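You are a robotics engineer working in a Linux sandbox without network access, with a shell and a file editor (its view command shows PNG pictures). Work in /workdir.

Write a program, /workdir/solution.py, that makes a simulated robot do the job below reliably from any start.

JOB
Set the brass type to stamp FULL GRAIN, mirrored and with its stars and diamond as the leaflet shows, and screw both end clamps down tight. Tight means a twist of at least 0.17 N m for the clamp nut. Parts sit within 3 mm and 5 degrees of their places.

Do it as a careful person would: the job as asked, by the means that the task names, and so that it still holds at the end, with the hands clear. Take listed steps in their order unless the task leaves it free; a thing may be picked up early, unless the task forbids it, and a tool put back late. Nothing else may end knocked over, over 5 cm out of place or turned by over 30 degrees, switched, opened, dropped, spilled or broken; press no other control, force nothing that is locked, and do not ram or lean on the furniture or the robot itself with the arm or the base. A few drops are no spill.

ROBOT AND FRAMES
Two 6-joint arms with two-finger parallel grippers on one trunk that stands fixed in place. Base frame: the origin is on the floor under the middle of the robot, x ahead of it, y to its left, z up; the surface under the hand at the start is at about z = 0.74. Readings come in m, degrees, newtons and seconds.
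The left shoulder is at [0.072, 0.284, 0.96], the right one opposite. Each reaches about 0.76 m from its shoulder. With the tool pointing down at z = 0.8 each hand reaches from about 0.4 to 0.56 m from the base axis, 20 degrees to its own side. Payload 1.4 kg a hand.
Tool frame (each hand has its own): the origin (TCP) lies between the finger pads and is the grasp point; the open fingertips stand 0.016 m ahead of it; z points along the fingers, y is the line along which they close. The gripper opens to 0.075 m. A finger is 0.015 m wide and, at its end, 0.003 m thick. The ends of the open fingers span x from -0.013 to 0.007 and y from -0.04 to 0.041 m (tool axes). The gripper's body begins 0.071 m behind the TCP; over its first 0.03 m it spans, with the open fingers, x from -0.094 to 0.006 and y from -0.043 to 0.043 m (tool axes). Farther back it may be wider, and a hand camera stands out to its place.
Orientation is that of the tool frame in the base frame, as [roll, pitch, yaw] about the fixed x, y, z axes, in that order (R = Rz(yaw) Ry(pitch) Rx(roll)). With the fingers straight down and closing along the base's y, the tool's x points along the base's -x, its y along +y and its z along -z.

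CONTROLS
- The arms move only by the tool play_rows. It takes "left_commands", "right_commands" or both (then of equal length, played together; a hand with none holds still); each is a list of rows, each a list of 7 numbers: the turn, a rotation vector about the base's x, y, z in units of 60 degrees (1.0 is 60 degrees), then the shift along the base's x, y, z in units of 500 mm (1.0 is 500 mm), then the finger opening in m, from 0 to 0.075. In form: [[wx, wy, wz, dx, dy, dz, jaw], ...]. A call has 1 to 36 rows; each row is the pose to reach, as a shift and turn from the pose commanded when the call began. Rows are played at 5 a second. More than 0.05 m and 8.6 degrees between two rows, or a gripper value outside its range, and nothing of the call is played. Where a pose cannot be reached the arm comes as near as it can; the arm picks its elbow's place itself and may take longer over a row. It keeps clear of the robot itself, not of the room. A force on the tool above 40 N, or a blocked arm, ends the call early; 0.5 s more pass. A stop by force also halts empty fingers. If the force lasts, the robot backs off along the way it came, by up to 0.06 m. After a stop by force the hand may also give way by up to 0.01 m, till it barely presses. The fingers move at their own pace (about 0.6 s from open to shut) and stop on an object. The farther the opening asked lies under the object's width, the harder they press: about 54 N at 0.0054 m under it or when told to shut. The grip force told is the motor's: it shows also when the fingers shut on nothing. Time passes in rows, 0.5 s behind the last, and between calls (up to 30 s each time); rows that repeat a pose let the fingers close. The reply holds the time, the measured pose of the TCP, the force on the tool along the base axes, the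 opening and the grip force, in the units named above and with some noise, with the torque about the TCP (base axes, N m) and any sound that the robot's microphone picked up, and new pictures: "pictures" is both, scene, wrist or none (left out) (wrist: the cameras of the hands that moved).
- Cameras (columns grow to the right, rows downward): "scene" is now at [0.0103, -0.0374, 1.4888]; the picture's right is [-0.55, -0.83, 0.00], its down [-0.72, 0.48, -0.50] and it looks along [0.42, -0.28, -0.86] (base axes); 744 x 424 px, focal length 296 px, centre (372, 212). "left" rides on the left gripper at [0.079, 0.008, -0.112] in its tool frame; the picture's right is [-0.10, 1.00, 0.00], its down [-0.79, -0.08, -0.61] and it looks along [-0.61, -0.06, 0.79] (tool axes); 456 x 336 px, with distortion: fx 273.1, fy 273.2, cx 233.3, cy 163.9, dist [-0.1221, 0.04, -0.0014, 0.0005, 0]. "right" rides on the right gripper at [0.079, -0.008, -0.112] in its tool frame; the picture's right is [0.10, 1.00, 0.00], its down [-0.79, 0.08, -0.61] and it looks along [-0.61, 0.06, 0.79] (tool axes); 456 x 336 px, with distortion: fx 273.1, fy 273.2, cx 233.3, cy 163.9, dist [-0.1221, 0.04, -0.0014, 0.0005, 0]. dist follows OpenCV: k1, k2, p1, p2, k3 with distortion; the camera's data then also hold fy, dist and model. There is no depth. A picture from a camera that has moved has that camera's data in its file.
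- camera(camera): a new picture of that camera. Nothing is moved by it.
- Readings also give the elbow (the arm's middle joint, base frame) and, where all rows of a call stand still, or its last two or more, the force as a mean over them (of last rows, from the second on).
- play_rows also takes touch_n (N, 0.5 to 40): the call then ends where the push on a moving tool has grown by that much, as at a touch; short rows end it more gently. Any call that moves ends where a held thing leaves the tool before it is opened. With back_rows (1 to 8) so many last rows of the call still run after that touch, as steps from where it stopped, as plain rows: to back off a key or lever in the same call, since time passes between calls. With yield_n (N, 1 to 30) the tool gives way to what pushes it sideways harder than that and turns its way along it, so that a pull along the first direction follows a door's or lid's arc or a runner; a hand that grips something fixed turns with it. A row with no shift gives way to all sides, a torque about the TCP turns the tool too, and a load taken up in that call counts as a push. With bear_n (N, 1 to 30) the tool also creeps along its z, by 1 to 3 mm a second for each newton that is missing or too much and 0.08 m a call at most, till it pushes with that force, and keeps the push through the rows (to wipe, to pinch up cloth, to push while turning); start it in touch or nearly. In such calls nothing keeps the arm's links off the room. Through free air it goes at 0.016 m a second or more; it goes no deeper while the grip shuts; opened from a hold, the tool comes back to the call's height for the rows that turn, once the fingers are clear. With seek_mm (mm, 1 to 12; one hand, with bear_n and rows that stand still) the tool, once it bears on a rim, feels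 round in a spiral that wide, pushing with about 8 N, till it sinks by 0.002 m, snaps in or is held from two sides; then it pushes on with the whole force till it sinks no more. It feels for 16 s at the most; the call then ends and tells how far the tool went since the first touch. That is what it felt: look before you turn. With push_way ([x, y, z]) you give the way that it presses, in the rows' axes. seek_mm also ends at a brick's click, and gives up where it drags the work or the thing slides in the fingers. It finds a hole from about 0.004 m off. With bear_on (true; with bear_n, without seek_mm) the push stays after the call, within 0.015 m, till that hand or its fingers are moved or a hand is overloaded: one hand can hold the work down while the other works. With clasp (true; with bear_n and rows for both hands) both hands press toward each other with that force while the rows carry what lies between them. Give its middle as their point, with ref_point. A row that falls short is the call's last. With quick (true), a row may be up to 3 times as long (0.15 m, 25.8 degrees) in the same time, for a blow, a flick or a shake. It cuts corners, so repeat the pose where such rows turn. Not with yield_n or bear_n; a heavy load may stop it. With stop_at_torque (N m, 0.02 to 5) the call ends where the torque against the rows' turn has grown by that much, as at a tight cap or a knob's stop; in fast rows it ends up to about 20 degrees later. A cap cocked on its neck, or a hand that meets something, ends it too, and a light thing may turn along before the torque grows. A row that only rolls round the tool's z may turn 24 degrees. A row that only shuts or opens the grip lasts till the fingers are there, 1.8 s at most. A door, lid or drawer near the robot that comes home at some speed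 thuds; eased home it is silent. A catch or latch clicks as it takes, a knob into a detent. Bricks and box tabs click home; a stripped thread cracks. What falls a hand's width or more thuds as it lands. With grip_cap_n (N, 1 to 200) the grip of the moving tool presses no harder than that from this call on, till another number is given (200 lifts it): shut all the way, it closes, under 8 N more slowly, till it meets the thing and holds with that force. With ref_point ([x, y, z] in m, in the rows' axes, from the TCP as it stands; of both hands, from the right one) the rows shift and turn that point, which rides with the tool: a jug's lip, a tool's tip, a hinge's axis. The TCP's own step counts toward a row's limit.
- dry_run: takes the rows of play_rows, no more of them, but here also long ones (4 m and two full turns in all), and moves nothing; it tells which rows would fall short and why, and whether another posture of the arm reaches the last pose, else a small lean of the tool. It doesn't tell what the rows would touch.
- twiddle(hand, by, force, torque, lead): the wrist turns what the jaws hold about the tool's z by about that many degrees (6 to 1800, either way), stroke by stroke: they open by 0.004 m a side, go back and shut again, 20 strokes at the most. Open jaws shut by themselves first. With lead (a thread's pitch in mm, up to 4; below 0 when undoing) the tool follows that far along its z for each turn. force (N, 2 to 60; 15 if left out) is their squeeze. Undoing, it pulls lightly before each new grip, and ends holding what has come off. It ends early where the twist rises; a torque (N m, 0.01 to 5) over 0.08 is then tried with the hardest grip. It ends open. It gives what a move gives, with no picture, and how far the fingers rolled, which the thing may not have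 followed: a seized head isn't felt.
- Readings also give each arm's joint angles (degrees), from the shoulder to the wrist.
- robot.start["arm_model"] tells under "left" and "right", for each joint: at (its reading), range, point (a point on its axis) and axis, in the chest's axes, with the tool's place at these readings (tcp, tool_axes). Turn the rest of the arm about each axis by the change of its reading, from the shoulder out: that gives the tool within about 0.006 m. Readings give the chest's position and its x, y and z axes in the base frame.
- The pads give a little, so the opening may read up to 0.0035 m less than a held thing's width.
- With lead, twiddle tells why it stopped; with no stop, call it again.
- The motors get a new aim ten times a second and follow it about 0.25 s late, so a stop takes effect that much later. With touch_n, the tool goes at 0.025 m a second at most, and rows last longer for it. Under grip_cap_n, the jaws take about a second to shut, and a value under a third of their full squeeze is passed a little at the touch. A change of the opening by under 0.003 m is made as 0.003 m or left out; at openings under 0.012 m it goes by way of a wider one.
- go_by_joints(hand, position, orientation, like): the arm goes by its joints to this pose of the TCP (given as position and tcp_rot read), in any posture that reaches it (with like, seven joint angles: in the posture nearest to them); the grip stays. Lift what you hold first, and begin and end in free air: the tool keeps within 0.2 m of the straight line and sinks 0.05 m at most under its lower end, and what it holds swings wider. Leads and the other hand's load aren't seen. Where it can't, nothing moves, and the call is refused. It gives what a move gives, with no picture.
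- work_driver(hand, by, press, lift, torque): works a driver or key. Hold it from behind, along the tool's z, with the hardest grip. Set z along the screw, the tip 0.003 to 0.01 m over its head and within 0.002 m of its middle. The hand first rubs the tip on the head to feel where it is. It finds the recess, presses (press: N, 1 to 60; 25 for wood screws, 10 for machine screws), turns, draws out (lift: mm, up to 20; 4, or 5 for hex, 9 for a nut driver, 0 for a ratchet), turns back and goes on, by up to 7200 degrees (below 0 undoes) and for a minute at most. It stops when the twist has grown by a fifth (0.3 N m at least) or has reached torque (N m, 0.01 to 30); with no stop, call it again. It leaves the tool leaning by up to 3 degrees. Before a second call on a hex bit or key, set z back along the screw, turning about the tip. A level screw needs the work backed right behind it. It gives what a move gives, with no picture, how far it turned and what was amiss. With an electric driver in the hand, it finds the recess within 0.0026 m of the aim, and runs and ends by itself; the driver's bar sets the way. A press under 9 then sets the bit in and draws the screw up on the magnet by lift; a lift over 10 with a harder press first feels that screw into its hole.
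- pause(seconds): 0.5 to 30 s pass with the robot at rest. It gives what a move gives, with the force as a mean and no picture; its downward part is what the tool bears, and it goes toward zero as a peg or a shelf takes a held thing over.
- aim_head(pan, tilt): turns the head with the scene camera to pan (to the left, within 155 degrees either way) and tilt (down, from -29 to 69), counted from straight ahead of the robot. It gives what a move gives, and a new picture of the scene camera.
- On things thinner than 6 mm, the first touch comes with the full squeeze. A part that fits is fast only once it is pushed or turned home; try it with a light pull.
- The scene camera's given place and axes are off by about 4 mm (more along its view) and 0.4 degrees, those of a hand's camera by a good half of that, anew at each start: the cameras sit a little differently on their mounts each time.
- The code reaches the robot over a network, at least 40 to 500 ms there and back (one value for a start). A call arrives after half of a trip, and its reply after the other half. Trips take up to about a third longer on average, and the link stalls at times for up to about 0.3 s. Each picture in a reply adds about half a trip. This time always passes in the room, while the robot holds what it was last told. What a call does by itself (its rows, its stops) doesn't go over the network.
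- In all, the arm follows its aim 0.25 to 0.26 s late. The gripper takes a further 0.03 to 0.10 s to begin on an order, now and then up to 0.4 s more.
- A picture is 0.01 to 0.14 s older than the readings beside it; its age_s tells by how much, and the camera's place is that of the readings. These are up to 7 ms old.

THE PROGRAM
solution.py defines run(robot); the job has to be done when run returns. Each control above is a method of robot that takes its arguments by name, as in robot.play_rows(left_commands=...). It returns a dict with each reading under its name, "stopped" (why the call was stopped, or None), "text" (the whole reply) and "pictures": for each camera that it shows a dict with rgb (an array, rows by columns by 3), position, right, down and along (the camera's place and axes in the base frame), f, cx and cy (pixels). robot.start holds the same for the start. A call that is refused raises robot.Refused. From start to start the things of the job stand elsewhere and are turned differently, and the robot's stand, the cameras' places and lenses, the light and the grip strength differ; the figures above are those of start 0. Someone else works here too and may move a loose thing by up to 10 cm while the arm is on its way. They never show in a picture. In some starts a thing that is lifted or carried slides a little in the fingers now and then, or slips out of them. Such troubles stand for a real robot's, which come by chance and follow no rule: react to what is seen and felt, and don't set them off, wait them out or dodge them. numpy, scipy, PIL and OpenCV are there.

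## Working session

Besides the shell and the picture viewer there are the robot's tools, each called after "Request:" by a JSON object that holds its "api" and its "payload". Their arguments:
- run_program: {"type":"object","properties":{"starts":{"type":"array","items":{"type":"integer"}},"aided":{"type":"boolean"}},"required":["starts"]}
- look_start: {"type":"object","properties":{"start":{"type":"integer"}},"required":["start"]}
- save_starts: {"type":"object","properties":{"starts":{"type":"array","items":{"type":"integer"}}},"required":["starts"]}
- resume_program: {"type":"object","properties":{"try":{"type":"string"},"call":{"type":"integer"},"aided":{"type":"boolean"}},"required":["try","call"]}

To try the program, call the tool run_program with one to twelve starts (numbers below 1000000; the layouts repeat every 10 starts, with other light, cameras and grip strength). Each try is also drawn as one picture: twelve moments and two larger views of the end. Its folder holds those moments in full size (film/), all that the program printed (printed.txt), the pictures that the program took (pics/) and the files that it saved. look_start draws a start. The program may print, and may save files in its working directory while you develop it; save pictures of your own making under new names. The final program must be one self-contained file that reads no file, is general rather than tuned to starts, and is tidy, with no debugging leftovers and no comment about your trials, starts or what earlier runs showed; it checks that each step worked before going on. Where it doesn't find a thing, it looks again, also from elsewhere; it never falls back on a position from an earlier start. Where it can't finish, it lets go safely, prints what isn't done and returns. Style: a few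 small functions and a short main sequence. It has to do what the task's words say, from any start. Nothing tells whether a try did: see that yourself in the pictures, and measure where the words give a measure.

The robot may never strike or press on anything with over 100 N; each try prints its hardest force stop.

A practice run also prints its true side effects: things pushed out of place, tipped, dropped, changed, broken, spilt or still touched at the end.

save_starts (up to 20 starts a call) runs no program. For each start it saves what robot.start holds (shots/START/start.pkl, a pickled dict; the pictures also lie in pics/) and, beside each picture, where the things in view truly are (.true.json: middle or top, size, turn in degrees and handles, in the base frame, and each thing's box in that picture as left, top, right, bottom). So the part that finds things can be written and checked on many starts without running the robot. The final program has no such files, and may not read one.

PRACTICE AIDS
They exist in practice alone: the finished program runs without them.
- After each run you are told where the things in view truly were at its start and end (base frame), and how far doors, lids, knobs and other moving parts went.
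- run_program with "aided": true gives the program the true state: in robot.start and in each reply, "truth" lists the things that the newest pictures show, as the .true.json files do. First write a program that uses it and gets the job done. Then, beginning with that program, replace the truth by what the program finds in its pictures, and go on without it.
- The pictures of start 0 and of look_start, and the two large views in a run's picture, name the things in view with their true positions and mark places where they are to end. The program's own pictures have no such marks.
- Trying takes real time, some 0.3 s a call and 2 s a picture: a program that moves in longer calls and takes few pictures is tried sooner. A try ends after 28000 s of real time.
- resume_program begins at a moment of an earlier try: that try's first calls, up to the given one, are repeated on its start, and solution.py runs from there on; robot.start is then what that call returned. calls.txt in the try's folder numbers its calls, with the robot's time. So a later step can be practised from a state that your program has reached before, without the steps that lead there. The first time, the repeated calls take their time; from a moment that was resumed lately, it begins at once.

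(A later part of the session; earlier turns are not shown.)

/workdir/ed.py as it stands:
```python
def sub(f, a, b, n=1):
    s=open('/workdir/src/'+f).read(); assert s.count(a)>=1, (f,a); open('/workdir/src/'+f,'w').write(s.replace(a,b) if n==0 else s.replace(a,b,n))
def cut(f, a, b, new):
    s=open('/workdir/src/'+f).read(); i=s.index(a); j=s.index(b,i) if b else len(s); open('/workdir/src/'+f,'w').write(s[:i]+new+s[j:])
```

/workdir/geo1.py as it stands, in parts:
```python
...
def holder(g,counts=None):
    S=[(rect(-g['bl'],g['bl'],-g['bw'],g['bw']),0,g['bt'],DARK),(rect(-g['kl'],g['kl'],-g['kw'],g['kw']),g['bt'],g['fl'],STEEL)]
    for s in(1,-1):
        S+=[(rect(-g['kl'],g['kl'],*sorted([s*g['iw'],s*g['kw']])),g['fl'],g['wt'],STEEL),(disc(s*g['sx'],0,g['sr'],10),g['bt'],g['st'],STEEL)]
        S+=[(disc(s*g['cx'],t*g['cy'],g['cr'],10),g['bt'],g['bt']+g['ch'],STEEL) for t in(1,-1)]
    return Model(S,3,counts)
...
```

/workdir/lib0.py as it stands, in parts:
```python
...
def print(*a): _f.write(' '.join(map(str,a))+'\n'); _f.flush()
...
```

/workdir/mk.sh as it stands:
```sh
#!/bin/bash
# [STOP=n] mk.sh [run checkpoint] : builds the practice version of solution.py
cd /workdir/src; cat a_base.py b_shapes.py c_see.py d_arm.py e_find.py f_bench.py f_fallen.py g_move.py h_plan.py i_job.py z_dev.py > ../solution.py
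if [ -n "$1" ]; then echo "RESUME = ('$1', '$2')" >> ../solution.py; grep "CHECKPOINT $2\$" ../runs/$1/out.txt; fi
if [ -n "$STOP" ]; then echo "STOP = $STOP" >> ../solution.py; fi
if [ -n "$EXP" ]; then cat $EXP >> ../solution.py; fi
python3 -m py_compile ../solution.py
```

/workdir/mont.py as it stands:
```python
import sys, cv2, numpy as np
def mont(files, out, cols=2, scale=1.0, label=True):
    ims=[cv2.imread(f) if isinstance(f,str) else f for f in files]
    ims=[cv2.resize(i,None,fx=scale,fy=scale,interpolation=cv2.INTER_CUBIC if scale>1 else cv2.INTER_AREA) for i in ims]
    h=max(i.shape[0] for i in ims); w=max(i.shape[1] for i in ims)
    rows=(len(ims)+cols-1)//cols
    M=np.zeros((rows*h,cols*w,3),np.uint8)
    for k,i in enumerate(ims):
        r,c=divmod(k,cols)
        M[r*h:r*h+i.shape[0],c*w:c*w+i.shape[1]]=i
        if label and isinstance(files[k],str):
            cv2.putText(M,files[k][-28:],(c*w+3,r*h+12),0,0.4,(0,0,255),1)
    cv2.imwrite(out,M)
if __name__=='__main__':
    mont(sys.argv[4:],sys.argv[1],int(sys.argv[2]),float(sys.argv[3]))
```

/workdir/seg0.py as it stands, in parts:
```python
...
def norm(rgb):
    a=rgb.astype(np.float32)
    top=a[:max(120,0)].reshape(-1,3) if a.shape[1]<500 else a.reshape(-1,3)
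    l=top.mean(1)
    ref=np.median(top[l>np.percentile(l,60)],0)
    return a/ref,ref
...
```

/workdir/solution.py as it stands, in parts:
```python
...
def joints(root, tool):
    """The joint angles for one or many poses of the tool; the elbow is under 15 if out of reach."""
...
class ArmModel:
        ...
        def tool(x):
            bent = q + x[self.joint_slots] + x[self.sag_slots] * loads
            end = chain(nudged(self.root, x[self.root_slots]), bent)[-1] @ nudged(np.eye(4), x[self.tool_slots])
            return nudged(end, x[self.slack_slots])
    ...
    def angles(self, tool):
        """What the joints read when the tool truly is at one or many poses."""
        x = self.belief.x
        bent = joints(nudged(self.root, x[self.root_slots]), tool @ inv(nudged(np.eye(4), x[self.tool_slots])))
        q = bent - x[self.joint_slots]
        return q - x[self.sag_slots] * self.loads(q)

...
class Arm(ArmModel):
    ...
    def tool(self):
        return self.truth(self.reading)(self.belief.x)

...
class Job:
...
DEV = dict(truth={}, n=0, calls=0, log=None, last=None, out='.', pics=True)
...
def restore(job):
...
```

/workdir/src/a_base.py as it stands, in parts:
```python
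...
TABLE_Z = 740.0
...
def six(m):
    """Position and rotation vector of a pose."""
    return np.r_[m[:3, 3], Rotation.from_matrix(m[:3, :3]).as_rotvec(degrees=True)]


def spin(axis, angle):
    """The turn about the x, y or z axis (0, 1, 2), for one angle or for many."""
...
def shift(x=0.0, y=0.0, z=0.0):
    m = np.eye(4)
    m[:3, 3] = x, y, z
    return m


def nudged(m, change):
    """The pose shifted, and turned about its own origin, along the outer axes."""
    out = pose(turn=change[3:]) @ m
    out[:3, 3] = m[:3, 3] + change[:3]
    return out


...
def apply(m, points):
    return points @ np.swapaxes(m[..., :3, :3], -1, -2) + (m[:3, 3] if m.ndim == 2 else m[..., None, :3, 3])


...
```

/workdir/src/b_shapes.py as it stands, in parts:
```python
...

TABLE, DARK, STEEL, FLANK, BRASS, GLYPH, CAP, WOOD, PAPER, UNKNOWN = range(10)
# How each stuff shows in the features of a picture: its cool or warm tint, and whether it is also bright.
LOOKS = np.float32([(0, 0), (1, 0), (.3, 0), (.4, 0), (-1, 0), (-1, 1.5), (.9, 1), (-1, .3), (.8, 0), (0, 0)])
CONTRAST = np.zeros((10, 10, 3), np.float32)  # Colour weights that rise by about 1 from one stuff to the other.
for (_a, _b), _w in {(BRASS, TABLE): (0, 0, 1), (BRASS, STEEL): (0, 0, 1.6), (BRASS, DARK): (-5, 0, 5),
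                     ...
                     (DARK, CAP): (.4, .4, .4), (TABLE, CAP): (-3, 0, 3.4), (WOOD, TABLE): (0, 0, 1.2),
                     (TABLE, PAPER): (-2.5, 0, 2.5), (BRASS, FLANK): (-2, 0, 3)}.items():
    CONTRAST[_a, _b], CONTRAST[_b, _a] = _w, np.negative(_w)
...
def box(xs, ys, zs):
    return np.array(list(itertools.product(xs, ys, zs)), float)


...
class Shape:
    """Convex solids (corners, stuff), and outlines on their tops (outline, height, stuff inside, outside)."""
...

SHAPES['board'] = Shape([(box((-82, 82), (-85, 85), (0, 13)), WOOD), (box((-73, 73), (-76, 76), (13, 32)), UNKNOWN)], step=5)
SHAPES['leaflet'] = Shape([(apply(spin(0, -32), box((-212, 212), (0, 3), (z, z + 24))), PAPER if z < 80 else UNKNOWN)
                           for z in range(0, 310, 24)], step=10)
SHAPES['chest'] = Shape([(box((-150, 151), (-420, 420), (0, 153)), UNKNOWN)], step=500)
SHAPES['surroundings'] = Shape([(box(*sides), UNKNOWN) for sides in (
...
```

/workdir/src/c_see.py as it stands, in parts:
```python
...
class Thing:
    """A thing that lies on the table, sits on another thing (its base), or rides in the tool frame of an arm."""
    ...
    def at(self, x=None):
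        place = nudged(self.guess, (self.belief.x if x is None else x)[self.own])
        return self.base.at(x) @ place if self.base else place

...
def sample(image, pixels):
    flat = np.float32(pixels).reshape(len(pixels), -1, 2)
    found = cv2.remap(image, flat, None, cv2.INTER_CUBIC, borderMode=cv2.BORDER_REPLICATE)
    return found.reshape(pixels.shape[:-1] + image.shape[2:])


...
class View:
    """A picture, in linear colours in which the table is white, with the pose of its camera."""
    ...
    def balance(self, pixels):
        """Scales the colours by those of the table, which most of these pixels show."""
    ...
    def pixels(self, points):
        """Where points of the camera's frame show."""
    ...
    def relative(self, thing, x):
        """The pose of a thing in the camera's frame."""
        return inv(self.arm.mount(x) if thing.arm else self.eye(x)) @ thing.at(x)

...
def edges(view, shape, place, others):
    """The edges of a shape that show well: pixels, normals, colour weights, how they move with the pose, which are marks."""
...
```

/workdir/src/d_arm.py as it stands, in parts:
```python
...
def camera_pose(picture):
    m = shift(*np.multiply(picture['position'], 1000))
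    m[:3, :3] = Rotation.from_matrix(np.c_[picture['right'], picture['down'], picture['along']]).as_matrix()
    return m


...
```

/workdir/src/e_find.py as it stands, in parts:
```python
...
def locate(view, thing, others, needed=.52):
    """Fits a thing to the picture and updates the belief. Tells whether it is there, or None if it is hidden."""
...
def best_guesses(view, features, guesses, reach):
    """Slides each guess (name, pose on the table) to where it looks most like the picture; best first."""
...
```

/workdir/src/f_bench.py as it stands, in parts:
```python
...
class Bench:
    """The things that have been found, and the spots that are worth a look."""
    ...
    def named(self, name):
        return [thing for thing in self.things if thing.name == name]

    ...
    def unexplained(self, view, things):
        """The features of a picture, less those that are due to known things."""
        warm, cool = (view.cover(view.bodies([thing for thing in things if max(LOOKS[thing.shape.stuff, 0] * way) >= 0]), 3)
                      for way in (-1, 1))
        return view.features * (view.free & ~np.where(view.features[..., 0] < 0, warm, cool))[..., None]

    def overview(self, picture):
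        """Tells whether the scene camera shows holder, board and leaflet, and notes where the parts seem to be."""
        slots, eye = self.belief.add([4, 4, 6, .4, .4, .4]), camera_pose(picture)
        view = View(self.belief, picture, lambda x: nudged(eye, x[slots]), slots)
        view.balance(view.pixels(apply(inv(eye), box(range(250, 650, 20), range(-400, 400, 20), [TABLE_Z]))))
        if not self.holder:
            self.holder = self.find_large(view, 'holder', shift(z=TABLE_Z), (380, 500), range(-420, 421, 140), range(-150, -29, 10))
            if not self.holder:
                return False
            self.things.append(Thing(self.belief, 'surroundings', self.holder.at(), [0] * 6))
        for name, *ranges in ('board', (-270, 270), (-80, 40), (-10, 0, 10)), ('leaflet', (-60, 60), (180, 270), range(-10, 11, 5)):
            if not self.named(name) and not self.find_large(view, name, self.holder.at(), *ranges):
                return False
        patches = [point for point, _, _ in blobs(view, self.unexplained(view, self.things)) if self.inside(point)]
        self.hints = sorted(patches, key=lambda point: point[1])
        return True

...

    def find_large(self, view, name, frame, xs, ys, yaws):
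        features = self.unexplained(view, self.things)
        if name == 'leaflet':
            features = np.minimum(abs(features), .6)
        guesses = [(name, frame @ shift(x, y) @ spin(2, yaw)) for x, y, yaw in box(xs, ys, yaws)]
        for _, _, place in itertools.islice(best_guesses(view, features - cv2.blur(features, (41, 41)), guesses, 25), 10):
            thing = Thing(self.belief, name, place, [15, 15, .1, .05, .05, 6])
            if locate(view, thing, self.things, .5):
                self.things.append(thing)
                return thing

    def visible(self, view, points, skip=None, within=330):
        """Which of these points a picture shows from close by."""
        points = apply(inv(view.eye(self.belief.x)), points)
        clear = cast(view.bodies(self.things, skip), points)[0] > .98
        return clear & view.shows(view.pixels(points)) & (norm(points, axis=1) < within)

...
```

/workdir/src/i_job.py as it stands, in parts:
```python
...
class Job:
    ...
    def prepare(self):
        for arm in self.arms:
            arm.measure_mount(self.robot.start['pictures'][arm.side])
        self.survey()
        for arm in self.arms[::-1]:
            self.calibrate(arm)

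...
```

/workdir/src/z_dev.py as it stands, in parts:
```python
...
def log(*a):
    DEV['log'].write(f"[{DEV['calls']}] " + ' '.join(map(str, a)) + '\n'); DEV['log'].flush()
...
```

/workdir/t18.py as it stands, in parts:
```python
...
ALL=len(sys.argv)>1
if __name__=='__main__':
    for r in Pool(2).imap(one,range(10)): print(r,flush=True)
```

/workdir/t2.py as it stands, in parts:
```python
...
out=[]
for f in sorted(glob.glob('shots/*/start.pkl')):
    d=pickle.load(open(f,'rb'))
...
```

```bash
cd /workdir && cat > t31.py <<'E'
# load a checkpoint offline
import sys,pickle,types,numpy as np
m=types.ModuleType('S'); sys.modules['S']=m; exec(compile(open('/workdir/solution.py').read(),'/workdir/solution.py','exec'),m.__dict__)
globals().update({k:v for k,v in vars(m).items() if k[0]!='_'})
def load(run,tag):
    calls=pickle.load(open(f'/workdir/runs/{run}/calls.pkl','rb'))
    n=pickle.load(open(f'/workdir/runs/{run}/ck{tag}.pkl','rb'))[-1]
    first=int(open(f'/workdir/runs/{run}/out.txt').readline().split(']')[0][1:]); off=0 if len(calls)>n and 'CHECKPOINT 0' in open(f'/workdir/runs/{run}/out.txt').read() else first
    k=n-off
    while 'left_position' not in calls[k][2]: k-=1
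    class R: start=calls[k][2]; Refused=RuntimeError
    m.DEV['log']=sys.stdout; m.RESUME=(run,tag); m._recover=lambda job:None
    job=Job(R); restore(job); return job,calls
E
cat > t32.py <<'E'
from t31 import *
job,calls=load('038_start25','t430'); a=job.arms[0]
print(joints(a.root,a.reading), a.angles(a.tool), a.tool[:3,3], a.reply['right_joint angles'])
print([ (j['range'],j['at']) for j in calls[0][2]['arm_model']['right']['joints']] if 'joints' in calls[0][2]['arm_model']['right'] else calls[0][2]['arm_model']['right'])
for i in range(424,446):
    r=calls[i][2]
    if calls[i][0]=='play_rows': print(i,r['right_position'],r['right_tcp_rot'],r['right_joint angles'])
print('----')
job,calls=load('038_start28','t235'); a=job.arms[0]
for i in range(224,250):
    r=calls[i][2]
    if calls[i][0]=='play_rows': print(i,r['right_position'],r['right_tcp_rot'],r['right_joint angles'])
print(a.belief.x[a.slots])
E
python3 t32.py
```

```text
[ 6.21 75.88 17.1  67.23 -4.74 21.33] [ 6.2  75.67 17.56 66.98 -4.72 21.33] [ 620.22 -243.71  828.83] [6.2, 76.3, 0.0, 16.2, 67.7, 94.8, 21.3]
{'at': [16.15, 13.33, 0.0, 91.48, 74.89, 89.71, 15.99], 'range': [[-148.0, 173.0], [-88.0, 118.0], [0.0, 0.0], [2.0, 175.0], [-88.0, 88.0], [2.0, 178.0], [-118.0, 118.0]], 'point': [[0.06, -0.3, -0.0409], [0.0792, -0.2944, 0.0], [0.0792, -0.2944, 0.0], [0.1377, -0.2775, 0.2569], [0.3799, -0.2073, 0.2523], [0.4182, -0.1962, 0.1785], [0.3804, -0.207, 0.143]], 'axis': [[0.0, 0.0, 1.0], [-0.2782, 0.9605, 0.0], [0.0, 0.0, 0.0], [-0.2782, 0.9605, 0.0], [-0.2782, 0.9605, 0.0], [-0.9605, -0.2782, -0.0053], [0.0037, 0.0063, -1.0]], 'slides': [False, False, False, False, False, False, False], 'tcp': [0.3369, -0.2063, 0.0118], 'tool_axes': [[-1.0, -0.0028, -0.0037], [-0.0028, 1.0, 0.0063], [0.0037, 0.0063,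 -1.0]]}
425 [0.2355, -0.3991, 0.9909] [179.3, 1.1, 146.8] [-30.6, -6.8, 0.0, 108.3, 77.4, 89.3, 2.6]
426 [0.625, -0.2354, 0.8109] [176.9, 20.2, 163.6] [6.3, 73.8, 0.0, 25.9, 60.4, 94.8, 21.3]
428 [0.6276, -0.236, 0.8152] [176.6, 20.8, 163.4] [6.2, 73.7, 0.0, 25.2, 60.5, 94.8, 21.3]
429 [0.6233, -0.2365, 0.8309] [176.9, 20.1, 163.5] [6.2, 76.3, 0.0, 16.2, 67.7, 94.8, 21.3]
431 [0.6235, -0.2364, 0.8302] [177.0, 20.1, 163.6] [6.3, 77.1, 0.0, 14.8, 68.4, 94.9, 21.3]
432 [0.6216, -0.2363, 0.8374] [177.1, 20.1, 163.6] [6.3, 76.0, 0.0, 15.3, 69.0, 94.9, 21.3]
434 [0.6257, -0.2364, 0.8399] [176.5, 21.2, 163.4] [6.2, 73.5, 0.0, 20.0, 65.5, 94.8, 21.3]
435 [0.6188, -0.2375, 0.8509] [177.0, 20.2, 163.5] [6.2, 74.1, 0.0, 16.2, 69.9, 94.8, 21.3]
437 [0.6226, -0.2366, 0.8551] [176.5, 21.3, 163.4] [6.3, 72.5, 0.0, 18.6, 67.9, 94.9, 21.3]
438 [0.6193, -0.2374, 0.8569] [176.8, 20.7, 163.5] [6.2, 72.8, 0.0, 17.4, 69.5, 94.9, 21.3]
440 [0.6174, -0.2378, 0.8586] [177.0, 20.3, 163.5] [6.2, 73.7, 0.0, 15.2, 71.2, 94.9, 21.3]
441 [0.6145, -0.2378, 0.8655] [177.1, 20.1, 163.6] [6.2, 73.4, 0.0, 14.0, 72.8, 95.0, 21.3]
443 [0.6155, -0.238, 0.8647] [177.1, 20.3, 163.5] [6.2, 73.4, 0.0, 14.3, 72.4, 95.0, 21.3]
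444 [0.6154, -0.2384, 0.8727] [176.8, 20.8, 163.4] [6.2, 72.6, 0.0, 14.1, 72.8, 95.0, 21.3]
----
225 [0.468, -0.0029, 0.8327] [178.5, 17.1, -91.2] [35.1, 57.1, 0.0, 52.6, 61.3, 75.4, -52.7]
226 [0.4682, -0.0026, 0.8613] [178.4, 17.0, -91.1] [35.2, 56.7, 0.0, 46.7, 67.5, 75.4, -52.8]
228 [0.6581, -0.2616, 0.8759] [179.0, 36.1, -166.9] [2.3, 57.8, 0.0, 46.8, 39.9, 82.7, -8.8]
230 [0.6474, -0.2945, 0.845] [178.9, 35.8, -153.2] [-2.7, 58.5, 0.0, 51.8, 38.1, 72.2, -24.8]
232 [0.6365, -0.2195, 0.8416] [178.4, 36.2, 163.3] [10.4, 54.6, 0.0, 60.4, 31.2, 104.1, 22.2]
234 [0.6766, -0.2461, 0.8198] [178.8, 36.7, 176.9] [5.6, 65.6, 0.0, 45.0, 32.9, 94.0, 7.0]
236 [0.6767, -0.2452, 0.8205] [178.7, 36.8, 177.0] [5.6, 65.6, 0.0, 44.9, 32.9, 93.9, 6.9]
237 [0.6769, -0.2455, 0.8465] [178.9, 36.4, 177.2] [5.6, 65.5, 0.0, 39.1, 39.1, 93.8, 6.7]
239 [0.6746, -0.2452, 0.8443] [179.0, 36.0, 177.3] [5.7, 65.1, 0.0, 40.2, 38.9, 93.9, 6.7]
240 [0.6768, -0.2454, 0.879] [178.8, 36.9, 177.2] [5.6, 65.2, 0.0, 32.3, 45.7, 93.9, 6.7]
242 [0.6767, -0.2465, 0.8793] [178.7, 36.9, 177.1] [5.5, 65.2, 0.0, 32.3, 45.7, 93.8, 6.7]
243 [0.6751, -0.246, 0.9003] [178.8, 36.6, 177.2] [5.6, 68.9, 0.0, 20.0, 54.7, 93.8, 6.7]
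245 [0.675, -0.246, 0.9002] [178.8, 36.5, 177.2] [5.6, 68.9, 0.0, 20.0, 54.7, 93.8, 6.7]
246 [0.674, -0.246, 0.9039] [178.8, 36.6, 177.2] [5.6, 68.3, 0.0, 20.4, 54.9, 93.8, 6.7]
248 [0.6739, -0.246, 0.904] [178.8, 36.5, 177.2] [5.6, 68.2, 0.0, 20.5, 54.9, 93.8, 6.7]
249 [0.6725, -0.2465, 0.9147] [178.7, 36.9, 177.1] [5.5, 68.1, 0.0, 18.4, 56.7, 93.8, 6.7]
[ 1.79  2.49 -3.01  0.08 -1.31  0.01  0.36  0.42  0.44  0.07  0.23 -1.64  0.    0.07 -0.12  0.36  0.2   0.   -0.46 -0.08 -1.22  0.29 -0.03 -0.01 -0.01  0.01  0.01 -0.   -0.01  0.   -2.33 -2.15  6.68
 -0.05 -0.23 -0.03]
```

```bash
cd /workdir && python3 mont.py v/a.png 2 0.75 runs/038_start25/o0427.jpg runs/038_start25/o0430.jpg runs/038_start24/o0030.jpg runs/038_start24/o0034.jpg runs/038_start24/o0054.jpg runs/038_start24/o0070.jpg
```

```text
(no output)
```

View /workdir/v/a.png

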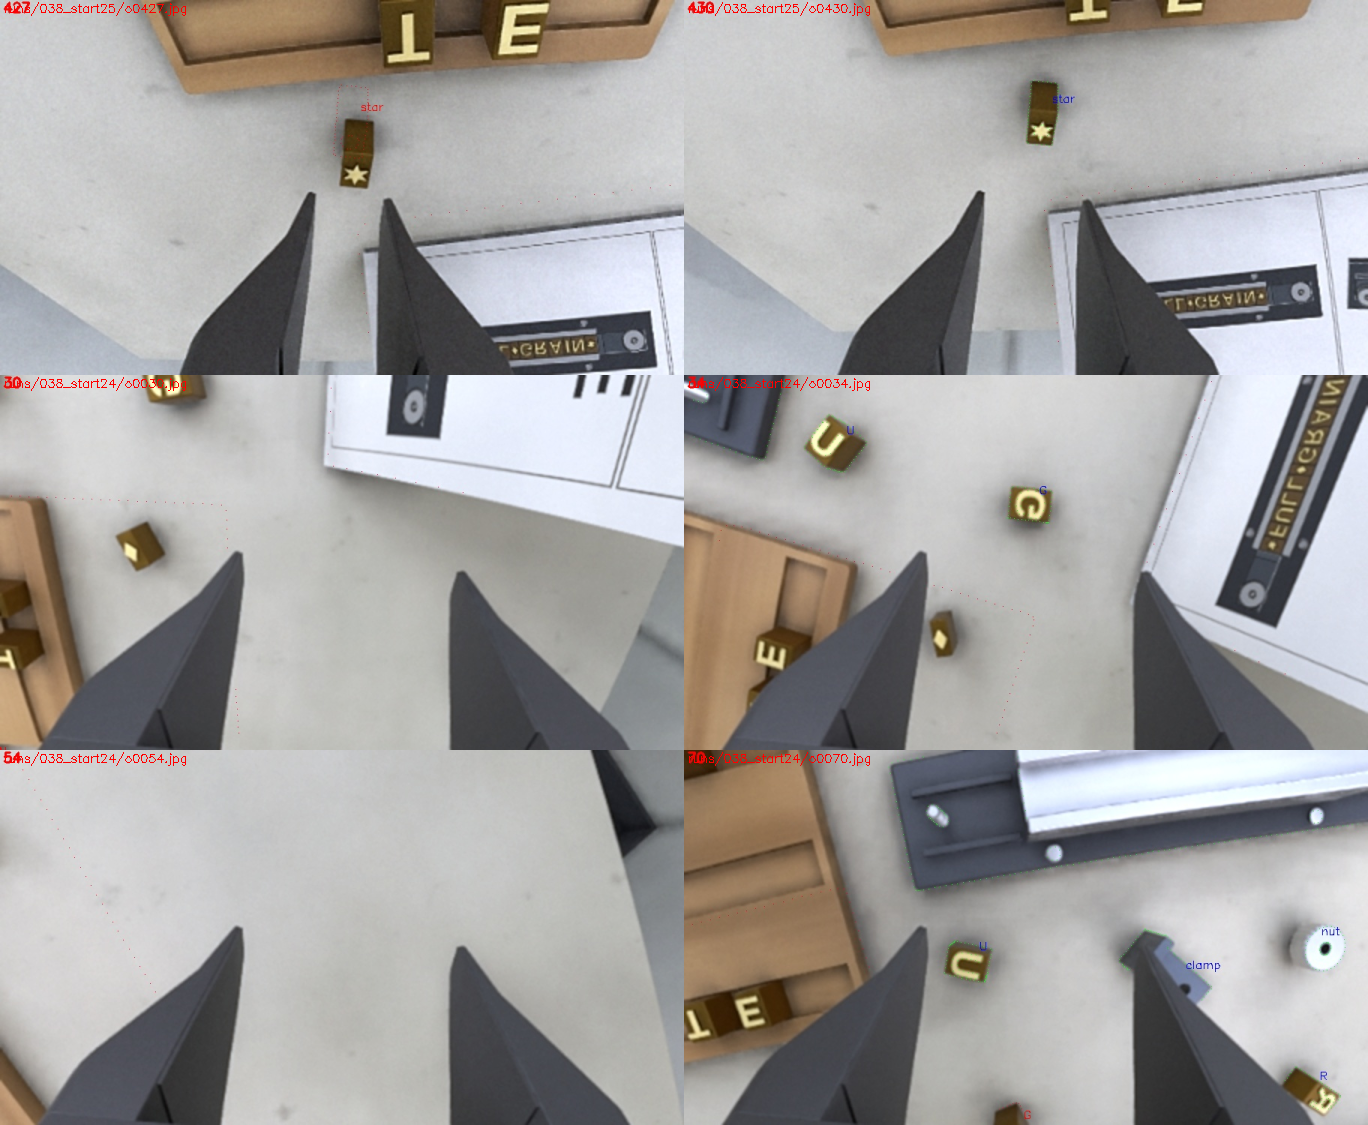

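```bash
cd /workdir && cat > t33.py <<'E'
from t31 import *
import cv2,glob
m.DEV['log']=sys.stdout
def scenes():
    for f in sorted(glob.glob('runs/0[3-9]*/calls.pkl'))+sorted(glob.glob('runs/008*/log.pkl')):
        if not any(s in f for s in sys.argv[1:]): continue
        calls=pickle.load(open(f,'rb'))
        for c in calls[1:12]:
            r=c[2] if isinstance(c,tuple) else c
            if 'scene' in (r.get('pictures') or {}): yield f,r['pictures']['scene']; break
ims=[]
_loc=m.locate
for f,pic in scenes():
    B=Bench(); ok=B.overview(pic); H=B.holder.at()
    print(f,ok,six(H)[[0,1,5]],[(t.name,six(inv(H)@t.at())[[0,1,5]]) for t in B.things[3:]],len(B.hints))
    eye=camera_pose(pic); v=View(B.belief,pic,lambda x:nudged(eye,x[:6]*0+x[6:12]),np.arange(6,12))
    im=cv2.resize(pic['rgb'][...,::-1].copy(),None,fx=2,fy=2,interpolation=cv2.INTER_CUBIC)
    for t in B.things[1:]:
        if t.name=='surroundings': continue
        for u in edges(v,t.shape,v.relative(t,B.belief.x),[])[0]: cv2.circle(im,tuple(np.int32(u*2+.5)),1,(0,0,255),-1)
    cv2.imwrite('v/s_'+f.split('/')[1]+'.jpg',im)
E
python3 t33.py 038; ls v | head -30
```

```text
runs/038_start24/calls.pkl True [ 395.89 -273.79 -135.17] [('board', array([253.77, 111.51,   2.53])), ('leaflet', array([-69.13, 233.06,   2.82]))] 17
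runs/038_start25/calls.pkl True [473.7   22.87 -90.66] [('board', array([245.15,  30.39,   0.08])), ('leaflet', array([ 64.33, 213.54,   7.48]))] 16
runs/038_start26/calls.pkl True [471.   33.4 -90.2] [('board', array([244.93,  29.94,   0.15])), ('leaflet', array([  5.53, 215.47,  -1.64]))] 16
runs/038_start28/calls.pkl True [474.01  37.47 -90.14] [('board', array([244.66,  30.15,   0.15])), ('leaflet', array([  7.36, 244.59,  -1.43]))] 16
R.pkl
a.png
b.png
c.png
s_038_start24.jpg
s_038_start25.jpg
s_038_start26.jpg
s_038_start28.jpg
```

View /workdir/v/s_038_start24.jpg

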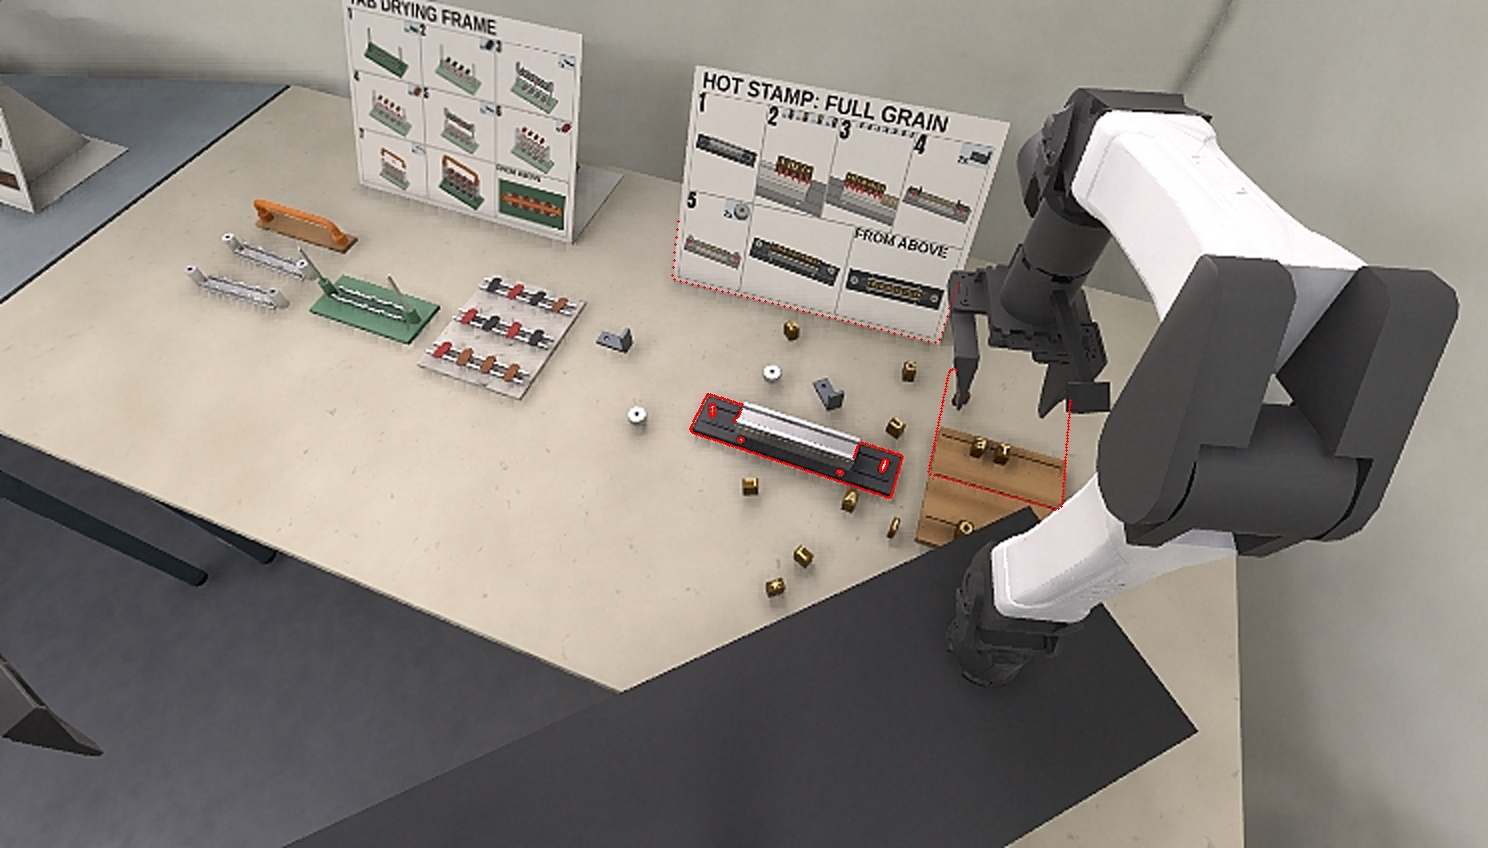

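Request:
{"api": "save_starts", "payload": {"starts": [14,34,44,54,64,74,30,40,50,60,37,47,57,33,31]}}

```text
shots/14: start.pkl, pics/000_scene.true.json, pics/000_right.true.json, pics/000_left.true.json
shots/34: start.pkl, pics/000_scene.true.json, pics/000_right.true.json, pics/000_left.true.json
shots/44: start.pkl, pics/000_scene.true.json, pics/000_right.true.json, pics/000_left.true.json
shots/54: start.pkl, pics/000_scene.true.json, pics/000_right.true.json, pics/000_left.true.json
shots/64: start.pkl, pics/000_scene.true.json, pics/000_right.true.json, pics/000_left.true.json
shots/74: start.pkl, pics/000_scene.true.json, pics/000_right.true.json, pics/000_left.true.json
shots/30: start.pkl, pics/000_scene.true.json, pics/000_right.true.json, pics/000_left.true.json
shots/40: start.pkl, pics/000_scene.true.json, pics/000_right.true.json, pics/000_left.true.json
shots/50: start.pkl, pics/000_scene.true.json, pics/000_right.true.json, pics/000_left.true.json
shots/60: start.pkl, pics/000_scene.true.json, pics/000_right.true.json, pics/000_left.true.json
shots/37: start.pkl, pics/000_scene.true.json, pics/000_right.true.json, pics/000_left.true.json
shots/47: start.pkl, pics/000_scene.true.json, pics/000_right.true.json, pics/000_left.true.json
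shots/57: start.pkl, pics/000_scene.true.json, pics/000_right.true.json, pics/000_left.true.json
shots/33: start.pkl, pics/000_scene.true.json, pics/000_right.true.json, pics/000_left.true.json
shots/31: start.pkl, pics/000_scene.true.json, pics/000_right.true.json, pics/000_left.true.json
```

```bash
cd /workdir && cat > t34.py <<'E'
from t31 import *
import cv2,glob,time
from multiprocessing import Pool
cv2.setNumThreads(1)
m.DEV['log']=sys.stdout
HP={0:(430,-308,-135),1:(468,29,-90),2:(471,-19,-90),3:(521,33,-90),4:(396,-272,-135),5:(470,29,-90),6:(472,34,-90),7:(480,34,-90),8:(472,35,-90),9:(480,32,-90)}
BD={0:(245,30,0),4:(258,10,2),7:(287,50,0)}
LF={0:(17,240,-1),1:(0,232,4),2:(0,234,-3),3:(-43,254,.6),4:(-68,234,3),5:(65,214,7.6),6:(6,217,-1.5),7:(26,219,1),8:(7,245,-1.4),9:(60,227,2)}
def one(f):
    s=int(f.split('/')[1].split('start')[-1])
    if f.startswith('shots'): pic=pickle.load(open(f,'rb'))['pictures']['scene']
    else: pic=[c[2]['pictures']['scene'] for c in pickle.load(open(f,'rb'))[1:12] if 'scene' in (c[2].get('pictures') or {})][0]
    B=Bench(); ok=B.overview(pic)
    if not B.holder: return f,'no holder'
    H=B.holder.at(); o=[]
    if norm(six(H)[[0,1,5]]-HP[s%10])>22: o.append(('holder',six(H)[[0,1,5]]))
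    for n,T in ('board',BD.get(s%10,(245,30,0))),('leaflet',LF[s%10]):
        t=B.named(n)
        if not t: o.append('no '+n)
        elif norm(six(inv(H)@t[0].at())[[0,1,5]]-T)>6: o.append((n,six(inv(H)@t[0].at())[[0,1,5]]-T))
    return f,o
if __name__=='__main__':
    fs=sorted(glob.glob('shots/*/start.pkl'))+[f for f in sorted(glob.glob('runs/0[3-9]*/calls.pkl')) if 'CHECKPOINT 0' in open(f.replace('calls.pkl','out.txt')).read()]
    print(len(fs))
    for f,o in Pool(2).imap(one,fs):
        if o: print(f,o,flush=True)
E
time python3 t34.py
```

```text
46
shots/1/start.pkl [('leaflet', array([110.34,   9.33,   0.61]))]
shots/1009/start.pkl [('leaflet', array([27.59,  0.76,  0.55]))]
shots/2/start.pkl [('leaflet', array([-144.64,   14.79,   -0.09]))]
shots/3/start.pkl [('leaflet', array([74.56,  3.59, -0.06]))]
shots/30/start.pkl [('leaflet', array([-58.99, 137.8 , -12.06]))]
shots/31/start.pkl no holder
shots/332/start.pkl [('leaflet', array([17.78,  5.43,  0.11]))]
shots/34/start.pkl [('board', array([-633.42,  134.47,   -9.61]))]
shots/37/start.pkl [('leaflet', array([66.89,  1.16,  0.09]))]
shots/4/start.pkl [('board', array([-1.85, 52.38, -0.35]))]
shots/44/start.pkl [('board', array([ -2.1 , 101.  ,  -1.01])), ('leaflet', array([-48.05,  65.07, -11.56]))]
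shots/443/start.pkl [('leaflet', array([67.84,  1.44,  0.03]))]
shots/47/start.pkl [('leaflet', array([113.81,   3.26,   0.24]))]
shots/554/start.pkl [('leaflet', array([-42.65,  67.63,  -9.38]))]
shots/60/start.pkl ['no leaflet']
shots/64/start.pkl [('board', array([-611.76,  143.94,   -9.32]))]
shots/665/start.pkl [('board', array([27.08, -0.26, -0.02]))]
shots/7/start.pkl [('leaflet', array([-157.14,  144.24,  -10.34]))]
shots/74/start.pkl [('leaflet', array([-46.41,  67.6 , -10.2 ]))]
shots/776/start.pkl [('leaflet', array([-127.21,    2.76,    0.04]))]
shots/8/start.pkl [('leaflet', array([45.84, -0.8 ,  0.05]))]
shots/887/start.pkl [('leaflet', array([-161.6 ,   -5.03,    0.22]))]
shots/9/start.pkl [('leaflet', array([26.42, -0.18,  0.27]))]
shots/998/start.pkl [('leaflet', array([-159.79,    3.59,    0.68]))]
runs/031_start2/calls.pkl [('leaflet', array([18.38,  5.02,  0.24]))]multiprocessing.pool.RemoteTraceback: 
"""
Traceback (most recent call last):
  File "/workdir/t34.py", line 12, in one
    else: pic=[c[2]['pictures']['scene'] for c in pickle.load(open(f,'rb'))[1:12] if 'scene' in (c[2].get('pictures') or {})][0]
              ~~~~~~~~~~~~~~~~~~~~~~~~~~~~~~~~~~~~~~~~~~~~~~~~~~~~~~~~~~~~~~~~~~~~~~~~~~~~~~~~~~~~~~~~~~~~~~~~~~~~~~~~~~~~~~~^^^
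IndexError: list index out of range
"""

The above exception was the direct cause of the following exception:

Traceback (most recent call last):
  File "/workdir/t34.py", line 25, in <module>
    for f,o in Pool(2).imap(one,fs):
               ~~~~~~~~~~~~^^^^^^^^
IndexError: list index out of range

real	0m57.610s
user	1m49.375s
sys	0m2.873s
```

```bash
cd /workdir && cat > t35.py <<'E'
from t31 import *
import cv2
ims=[]
for s in sys.argv[1:]:
    pic=pickle.load(open(f'shots/{s}/start.pkl','rb'))['pictures']['scene']
    B=Bench(); eye=camera_pose(pic); v=View(B.belief,pic,lambda x:eye,[])
    v.balance(v.pixels(apply(inv(eye), box(range(250, 650, 20), range(-400, 400, 20), [TABLE_Z]))))
    f=v.features[...,0]
    a=np.uint8(np.clip(np.dstack([128+127*f,128-60*abs(f),128-127*f]),0,255))
    ims.append(np.hstack([pic['rgb'][:300,150:650,::-1],a[:300,150:650]]))
cv2.imwrite('v/a.png',np.vstack(ims))
E
python3 t35.py 1009 332 74 34
```

```text
(no output)
```

View /workdir/v/a.png

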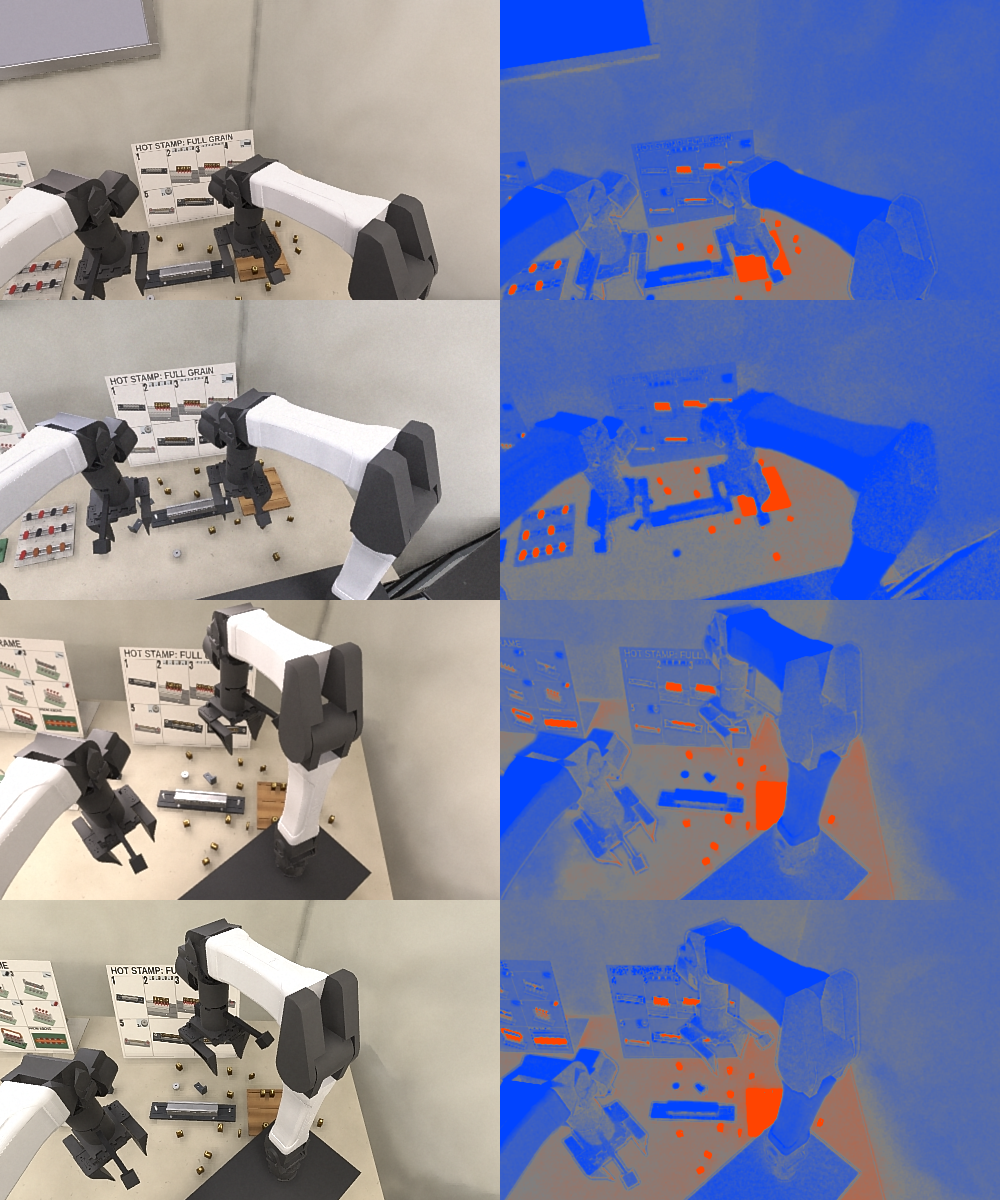

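```bash
cd /workdir && cat > t36.py <<'E'
from t31 import *
import cv2
ims=[]
for run in '038_start24','038_start26','038_start28','038_start25':
    pic=[c[2]['pictures']['scene'] for c in pickle.load(open(f'runs/{run}/calls.pkl','rb'))[1:12] if 'scene' in (c[2].get('pictures') or {})][0]
    B=Bench(); B.overview(pic); eye=camera_pose(pic); v=View(B.belief,pic,lambda x:nudged(eye,x[6:12]),np.arange(6,12))
    v.balance(v.pixels(apply(inv(eye), box(range(250, 650, 20), range(-400, 400, 20), [TABLE_Z]))))
    X,Z=np.meshgrid(np.arange(-250,250.),np.arange(330,-20,-1.))
    P=apply(v.relative(B.named('leaflet')[0],B.belief.x)@spin(0,-32),np.c_[X.ravel(),0*X.ravel(),Z.ravel()])
    px=v.pixels(P).reshape(*X.shape,2)
    a=sample(pic['rgb'],px)[...,::-1].copy(); f=sample(v.features,px)[...,0]
    b=np.uint8(np.clip(np.dstack([128+127*f,128-60*abs(f),128-127*f]),0,255))
    for im in a,b: cv2.rectangle(im,(250-212,330-312),(250+212,330),(0,255,0),1)
    ims.append(np.hstack([a,b]))
    n,l,st,_=cv2.connectedComponentsWithStats(np.uint8(f<-.4))
    print([(int(x-250),int(x+w-250),int(330-y-h),int(330-y)) for x,y,w,h,ar in st[1:] if ar>150])
cv2.imwrite('v/a.png',np.vstack(ims[:3]))
E
python3 t36.py
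```

```text
[(-77, -24, 179, 208), (22, 101, 173, 204), (-64, 13, 71, 87), (88, 168, 58, 68)]
[(-78, -24, 179, 208), (22, 100, 174, 205), (113, 175, 190, 203), (-65, 15, 71, 88), (87, 168, 57, 70), (219, 243, 23, 60)]
[(-77, -24, 180, 208), (21, 101, 173, 205), (-65, 15, 70, 88), (88, 169, 58, 69), (-175, -131, 57, 65), (136, 167, -20, -4)]
[(-76, -24, 179, 208), (23, 102, 173, 204), (-64, 15, 71, 88), (87, 167, 58, 68)]
```

View /workdir/v/a.png

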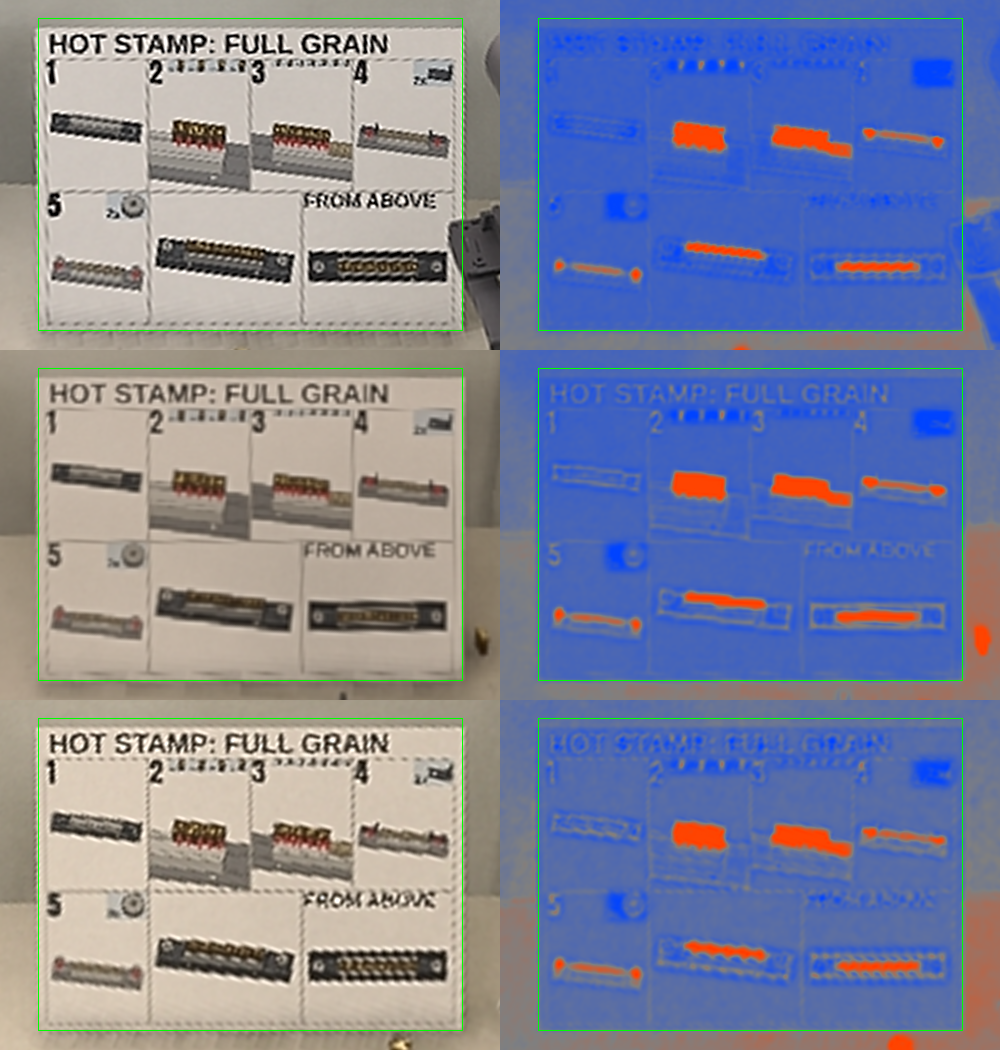

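```bash
cd /workdir && python3 - <<'E'
from ed import *
cut('b_shapes.py',"SHAPES['leaflet']","SHAPES['chest']","""SHAPES['leaflet'] = Shape([(box((-212, 212), (y, y + 19), (-3, 0)), PAPER if y < 80 else UNKNOWN) for y in range(0, 300, 19)],
                          [(box(xs, ys, [0])[[0, 1, 3, 2], :2], 0, BRASS, PAPER) for xs, ys in (
                              ((-77, -24), (180, 207)), ((22, 80), (182, 204)), ((-64, 14), (74, 85)), ((88, 168), (57, 69)))], step=8)
""")
sub('b_shapes.py',"(BRASS, FLANK): (-2, 0, 3)}","(BRASS, FLANK): (-2, 0, 3), (BRASS, PAPER): (-2, 0, 2.6)}")
cut('f_bench.py',"        if not self.holder:\n","        patches = [point",'''        if not self.holder:
            self.holder = self.find_large(view, 'holder', shift(z=TABLE_Z), box((380, 500), range(-420, 421, 140), range(-150, -29, 10)))
            if not self.holder:
                return False
            self.things.append(Thing(self.belief, 'surroundings', self.holder.at(), [0] * 6))
        for name, places in (('board', box((-270, 270), (-80, 40), (-10, 0, 10))),
                             ('leaflet', box((-60, 60), (180, 270), range(-10, 11, 4)))):
            if not self.named(name) and not self.find_large(view, name, self.holder.at(), places):
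                return False
''')
cut('f_bench.py',"    def find_large","    def visible",'''    def find_large(self, view, name, frame, places):
        """Looks for a large thing round these places (x, y, heading) of a frame."""
        features = self.unexplained(view, self.things)
        if name != 'board':
            features -= cv2.blur(features, (41, 41))
        guesses = [(name, frame @ shift(x, y) @ spin(2, yaw) @ spin(0, 58 * (name == 'leaflet'))) for x, y, yaw in places]
        for _, _, place in itertools.islice(best_guesses(view, features, guesses, 25), 6):
            thing = Thing(self.belief, name, place, [15, 15, .1, .05, .05, 6])
            if locate(view, thing, self.things, .5):
                self.things.append(thing)
                return thing

''')
E
./mk.sh; sed -i "s/six(inv(H)@t\[0\].at())\[\[0,1,5\]\]/xyh(inv(H)@t[0].at())/g; s/^def one(f):/xyh=lambda P:np.r_[P[:2,3],heading(P)]\ndef one(f):/; s/pickle.load(open(f,'rb'))\[1:12\]/pickle.load(open(f,'rb'))[1:]/; s/if 'CHECKPOINT 0' in open(f.replace('calls.pkl','out.txt')).read()/if 'CHECKPOINT 0' in open(f.replace('calls.pkl','out.txt')).read() and '033' not in f and '032' not in f/" t34.py; time python3 t34.py
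```

```text
44
shots/0/start.pkl ['no leaflet']
shots/1009/start.pkl [('leaflet', array([27.93, -0.98,  0.5 ]))]
shots/2/start.pkl [('leaflet', array([18.11,  4.81,  0.21]))]
shots/30/start.pkl [('board', array([-23.26,  -3.1 , -16.85]))]
shots/31/start.pkl no holder
shots/332/start.pkl ['no board', 'no leaflet']
shots/4/start.pkl [('board', array([-1.56, 47.47, -0.21]))]
shots/44/start.pkl [('board', array([ -2.54, 100.72,  -1.02]))]
shots/50/start.pkl [('board', array([-36.48, -20.62, -16.99]))]
shots/60/start.pkl ['no leaflet']
shots/665/start.pkl [('board', array([25.81, -0.16,  0.07]))]
shots/74/start.pkl [('board', array([-67.8 , 100.89,  -5.83]))]
shots/9/start.pkl [('leaflet', array([27.13,  0.68,  0.37]))]
runs/031_start2/calls.pkl [('leaflet', array([18.27,  5.85,  0.23]))]
runs/034_start2/calls.pkl [('leaflet', array([18.26,  5.88,  0.22]))]
runs/038_start24/calls.pkl [('board', array([ -4.76, 101.3 ,   0.56]))]
real	1m12.635s
user	2m20.003s
sys	0m2.595s
```

```bash
cd /workdir && python3 - <<'E'
from ed import *
sub('b_shapes.py',"WOOD, PAPER, UNKNOWN = range(10)","WOOD, SPARES, PAPER, UNKNOWN = range(11)")
sub('b_shapes.py',"(-1, .3), (.8, 0)","(-1, .3), (-1, .3), (.8, 0)")
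sub('b_shapes.py',"np.zeros((10, 10, 3)","np.zeros((11, 11, 3)")
sub('b_shapes.py',"(13, 32)), UNKNOWN)","(13, 32)), SPARES)")
E
./mk.sh; sed -i 's/2:(0,234,-3)/2:(18,239,-3)/; s/9:(60,227,2)/9:(87,227,2)/' t34.py t16.py;  time python3 t34.py
```

```text
44
shots/0/start.pkl [('board', array([-48.12,   6.96,  -8.29])), 'no leaflet']
shots/30/start.pkl [('board', array([-23.08,  -3.01, -16.7 ]))]
shots/31/start.pkl no holder
shots/332/start.pkl ['no board', 'no leaflet']
shots/34/start.pkl [('board', array([-74.11, -15.62, -18.26]))]
shots/4/start.pkl [('board', array([-72.11, -15.25, -18.95]))]
shots/443/start.pkl [('board', array([  -9.16, -120.55,   -8.29]))]
shots/50/start.pkl [('board', array([-36.24, -21.01, -16.43]))]
shots/554/start.pkl ['no board', 'no leaflet']
shots/60/start.pkl [('board', array([-26.58,   3.32, -14.76])), 'no leaflet']
shots/64/start.pkl [('board', array([-60.07,   0.79, -20.01]))]
shots/665/start.pkl ['no board', 'no leaflet']
shots/74/start.pkl [('board', array([-80.61, -15.82, -10.67]))]
shots/776/start.pkl [('board', array([ -1.36, -17.31,   0.74]))]
shots/998/start.pkl ['no board', 'no leaflet']
real	1m6.298s
user	2m8.062s
sys	0m2.350s
```

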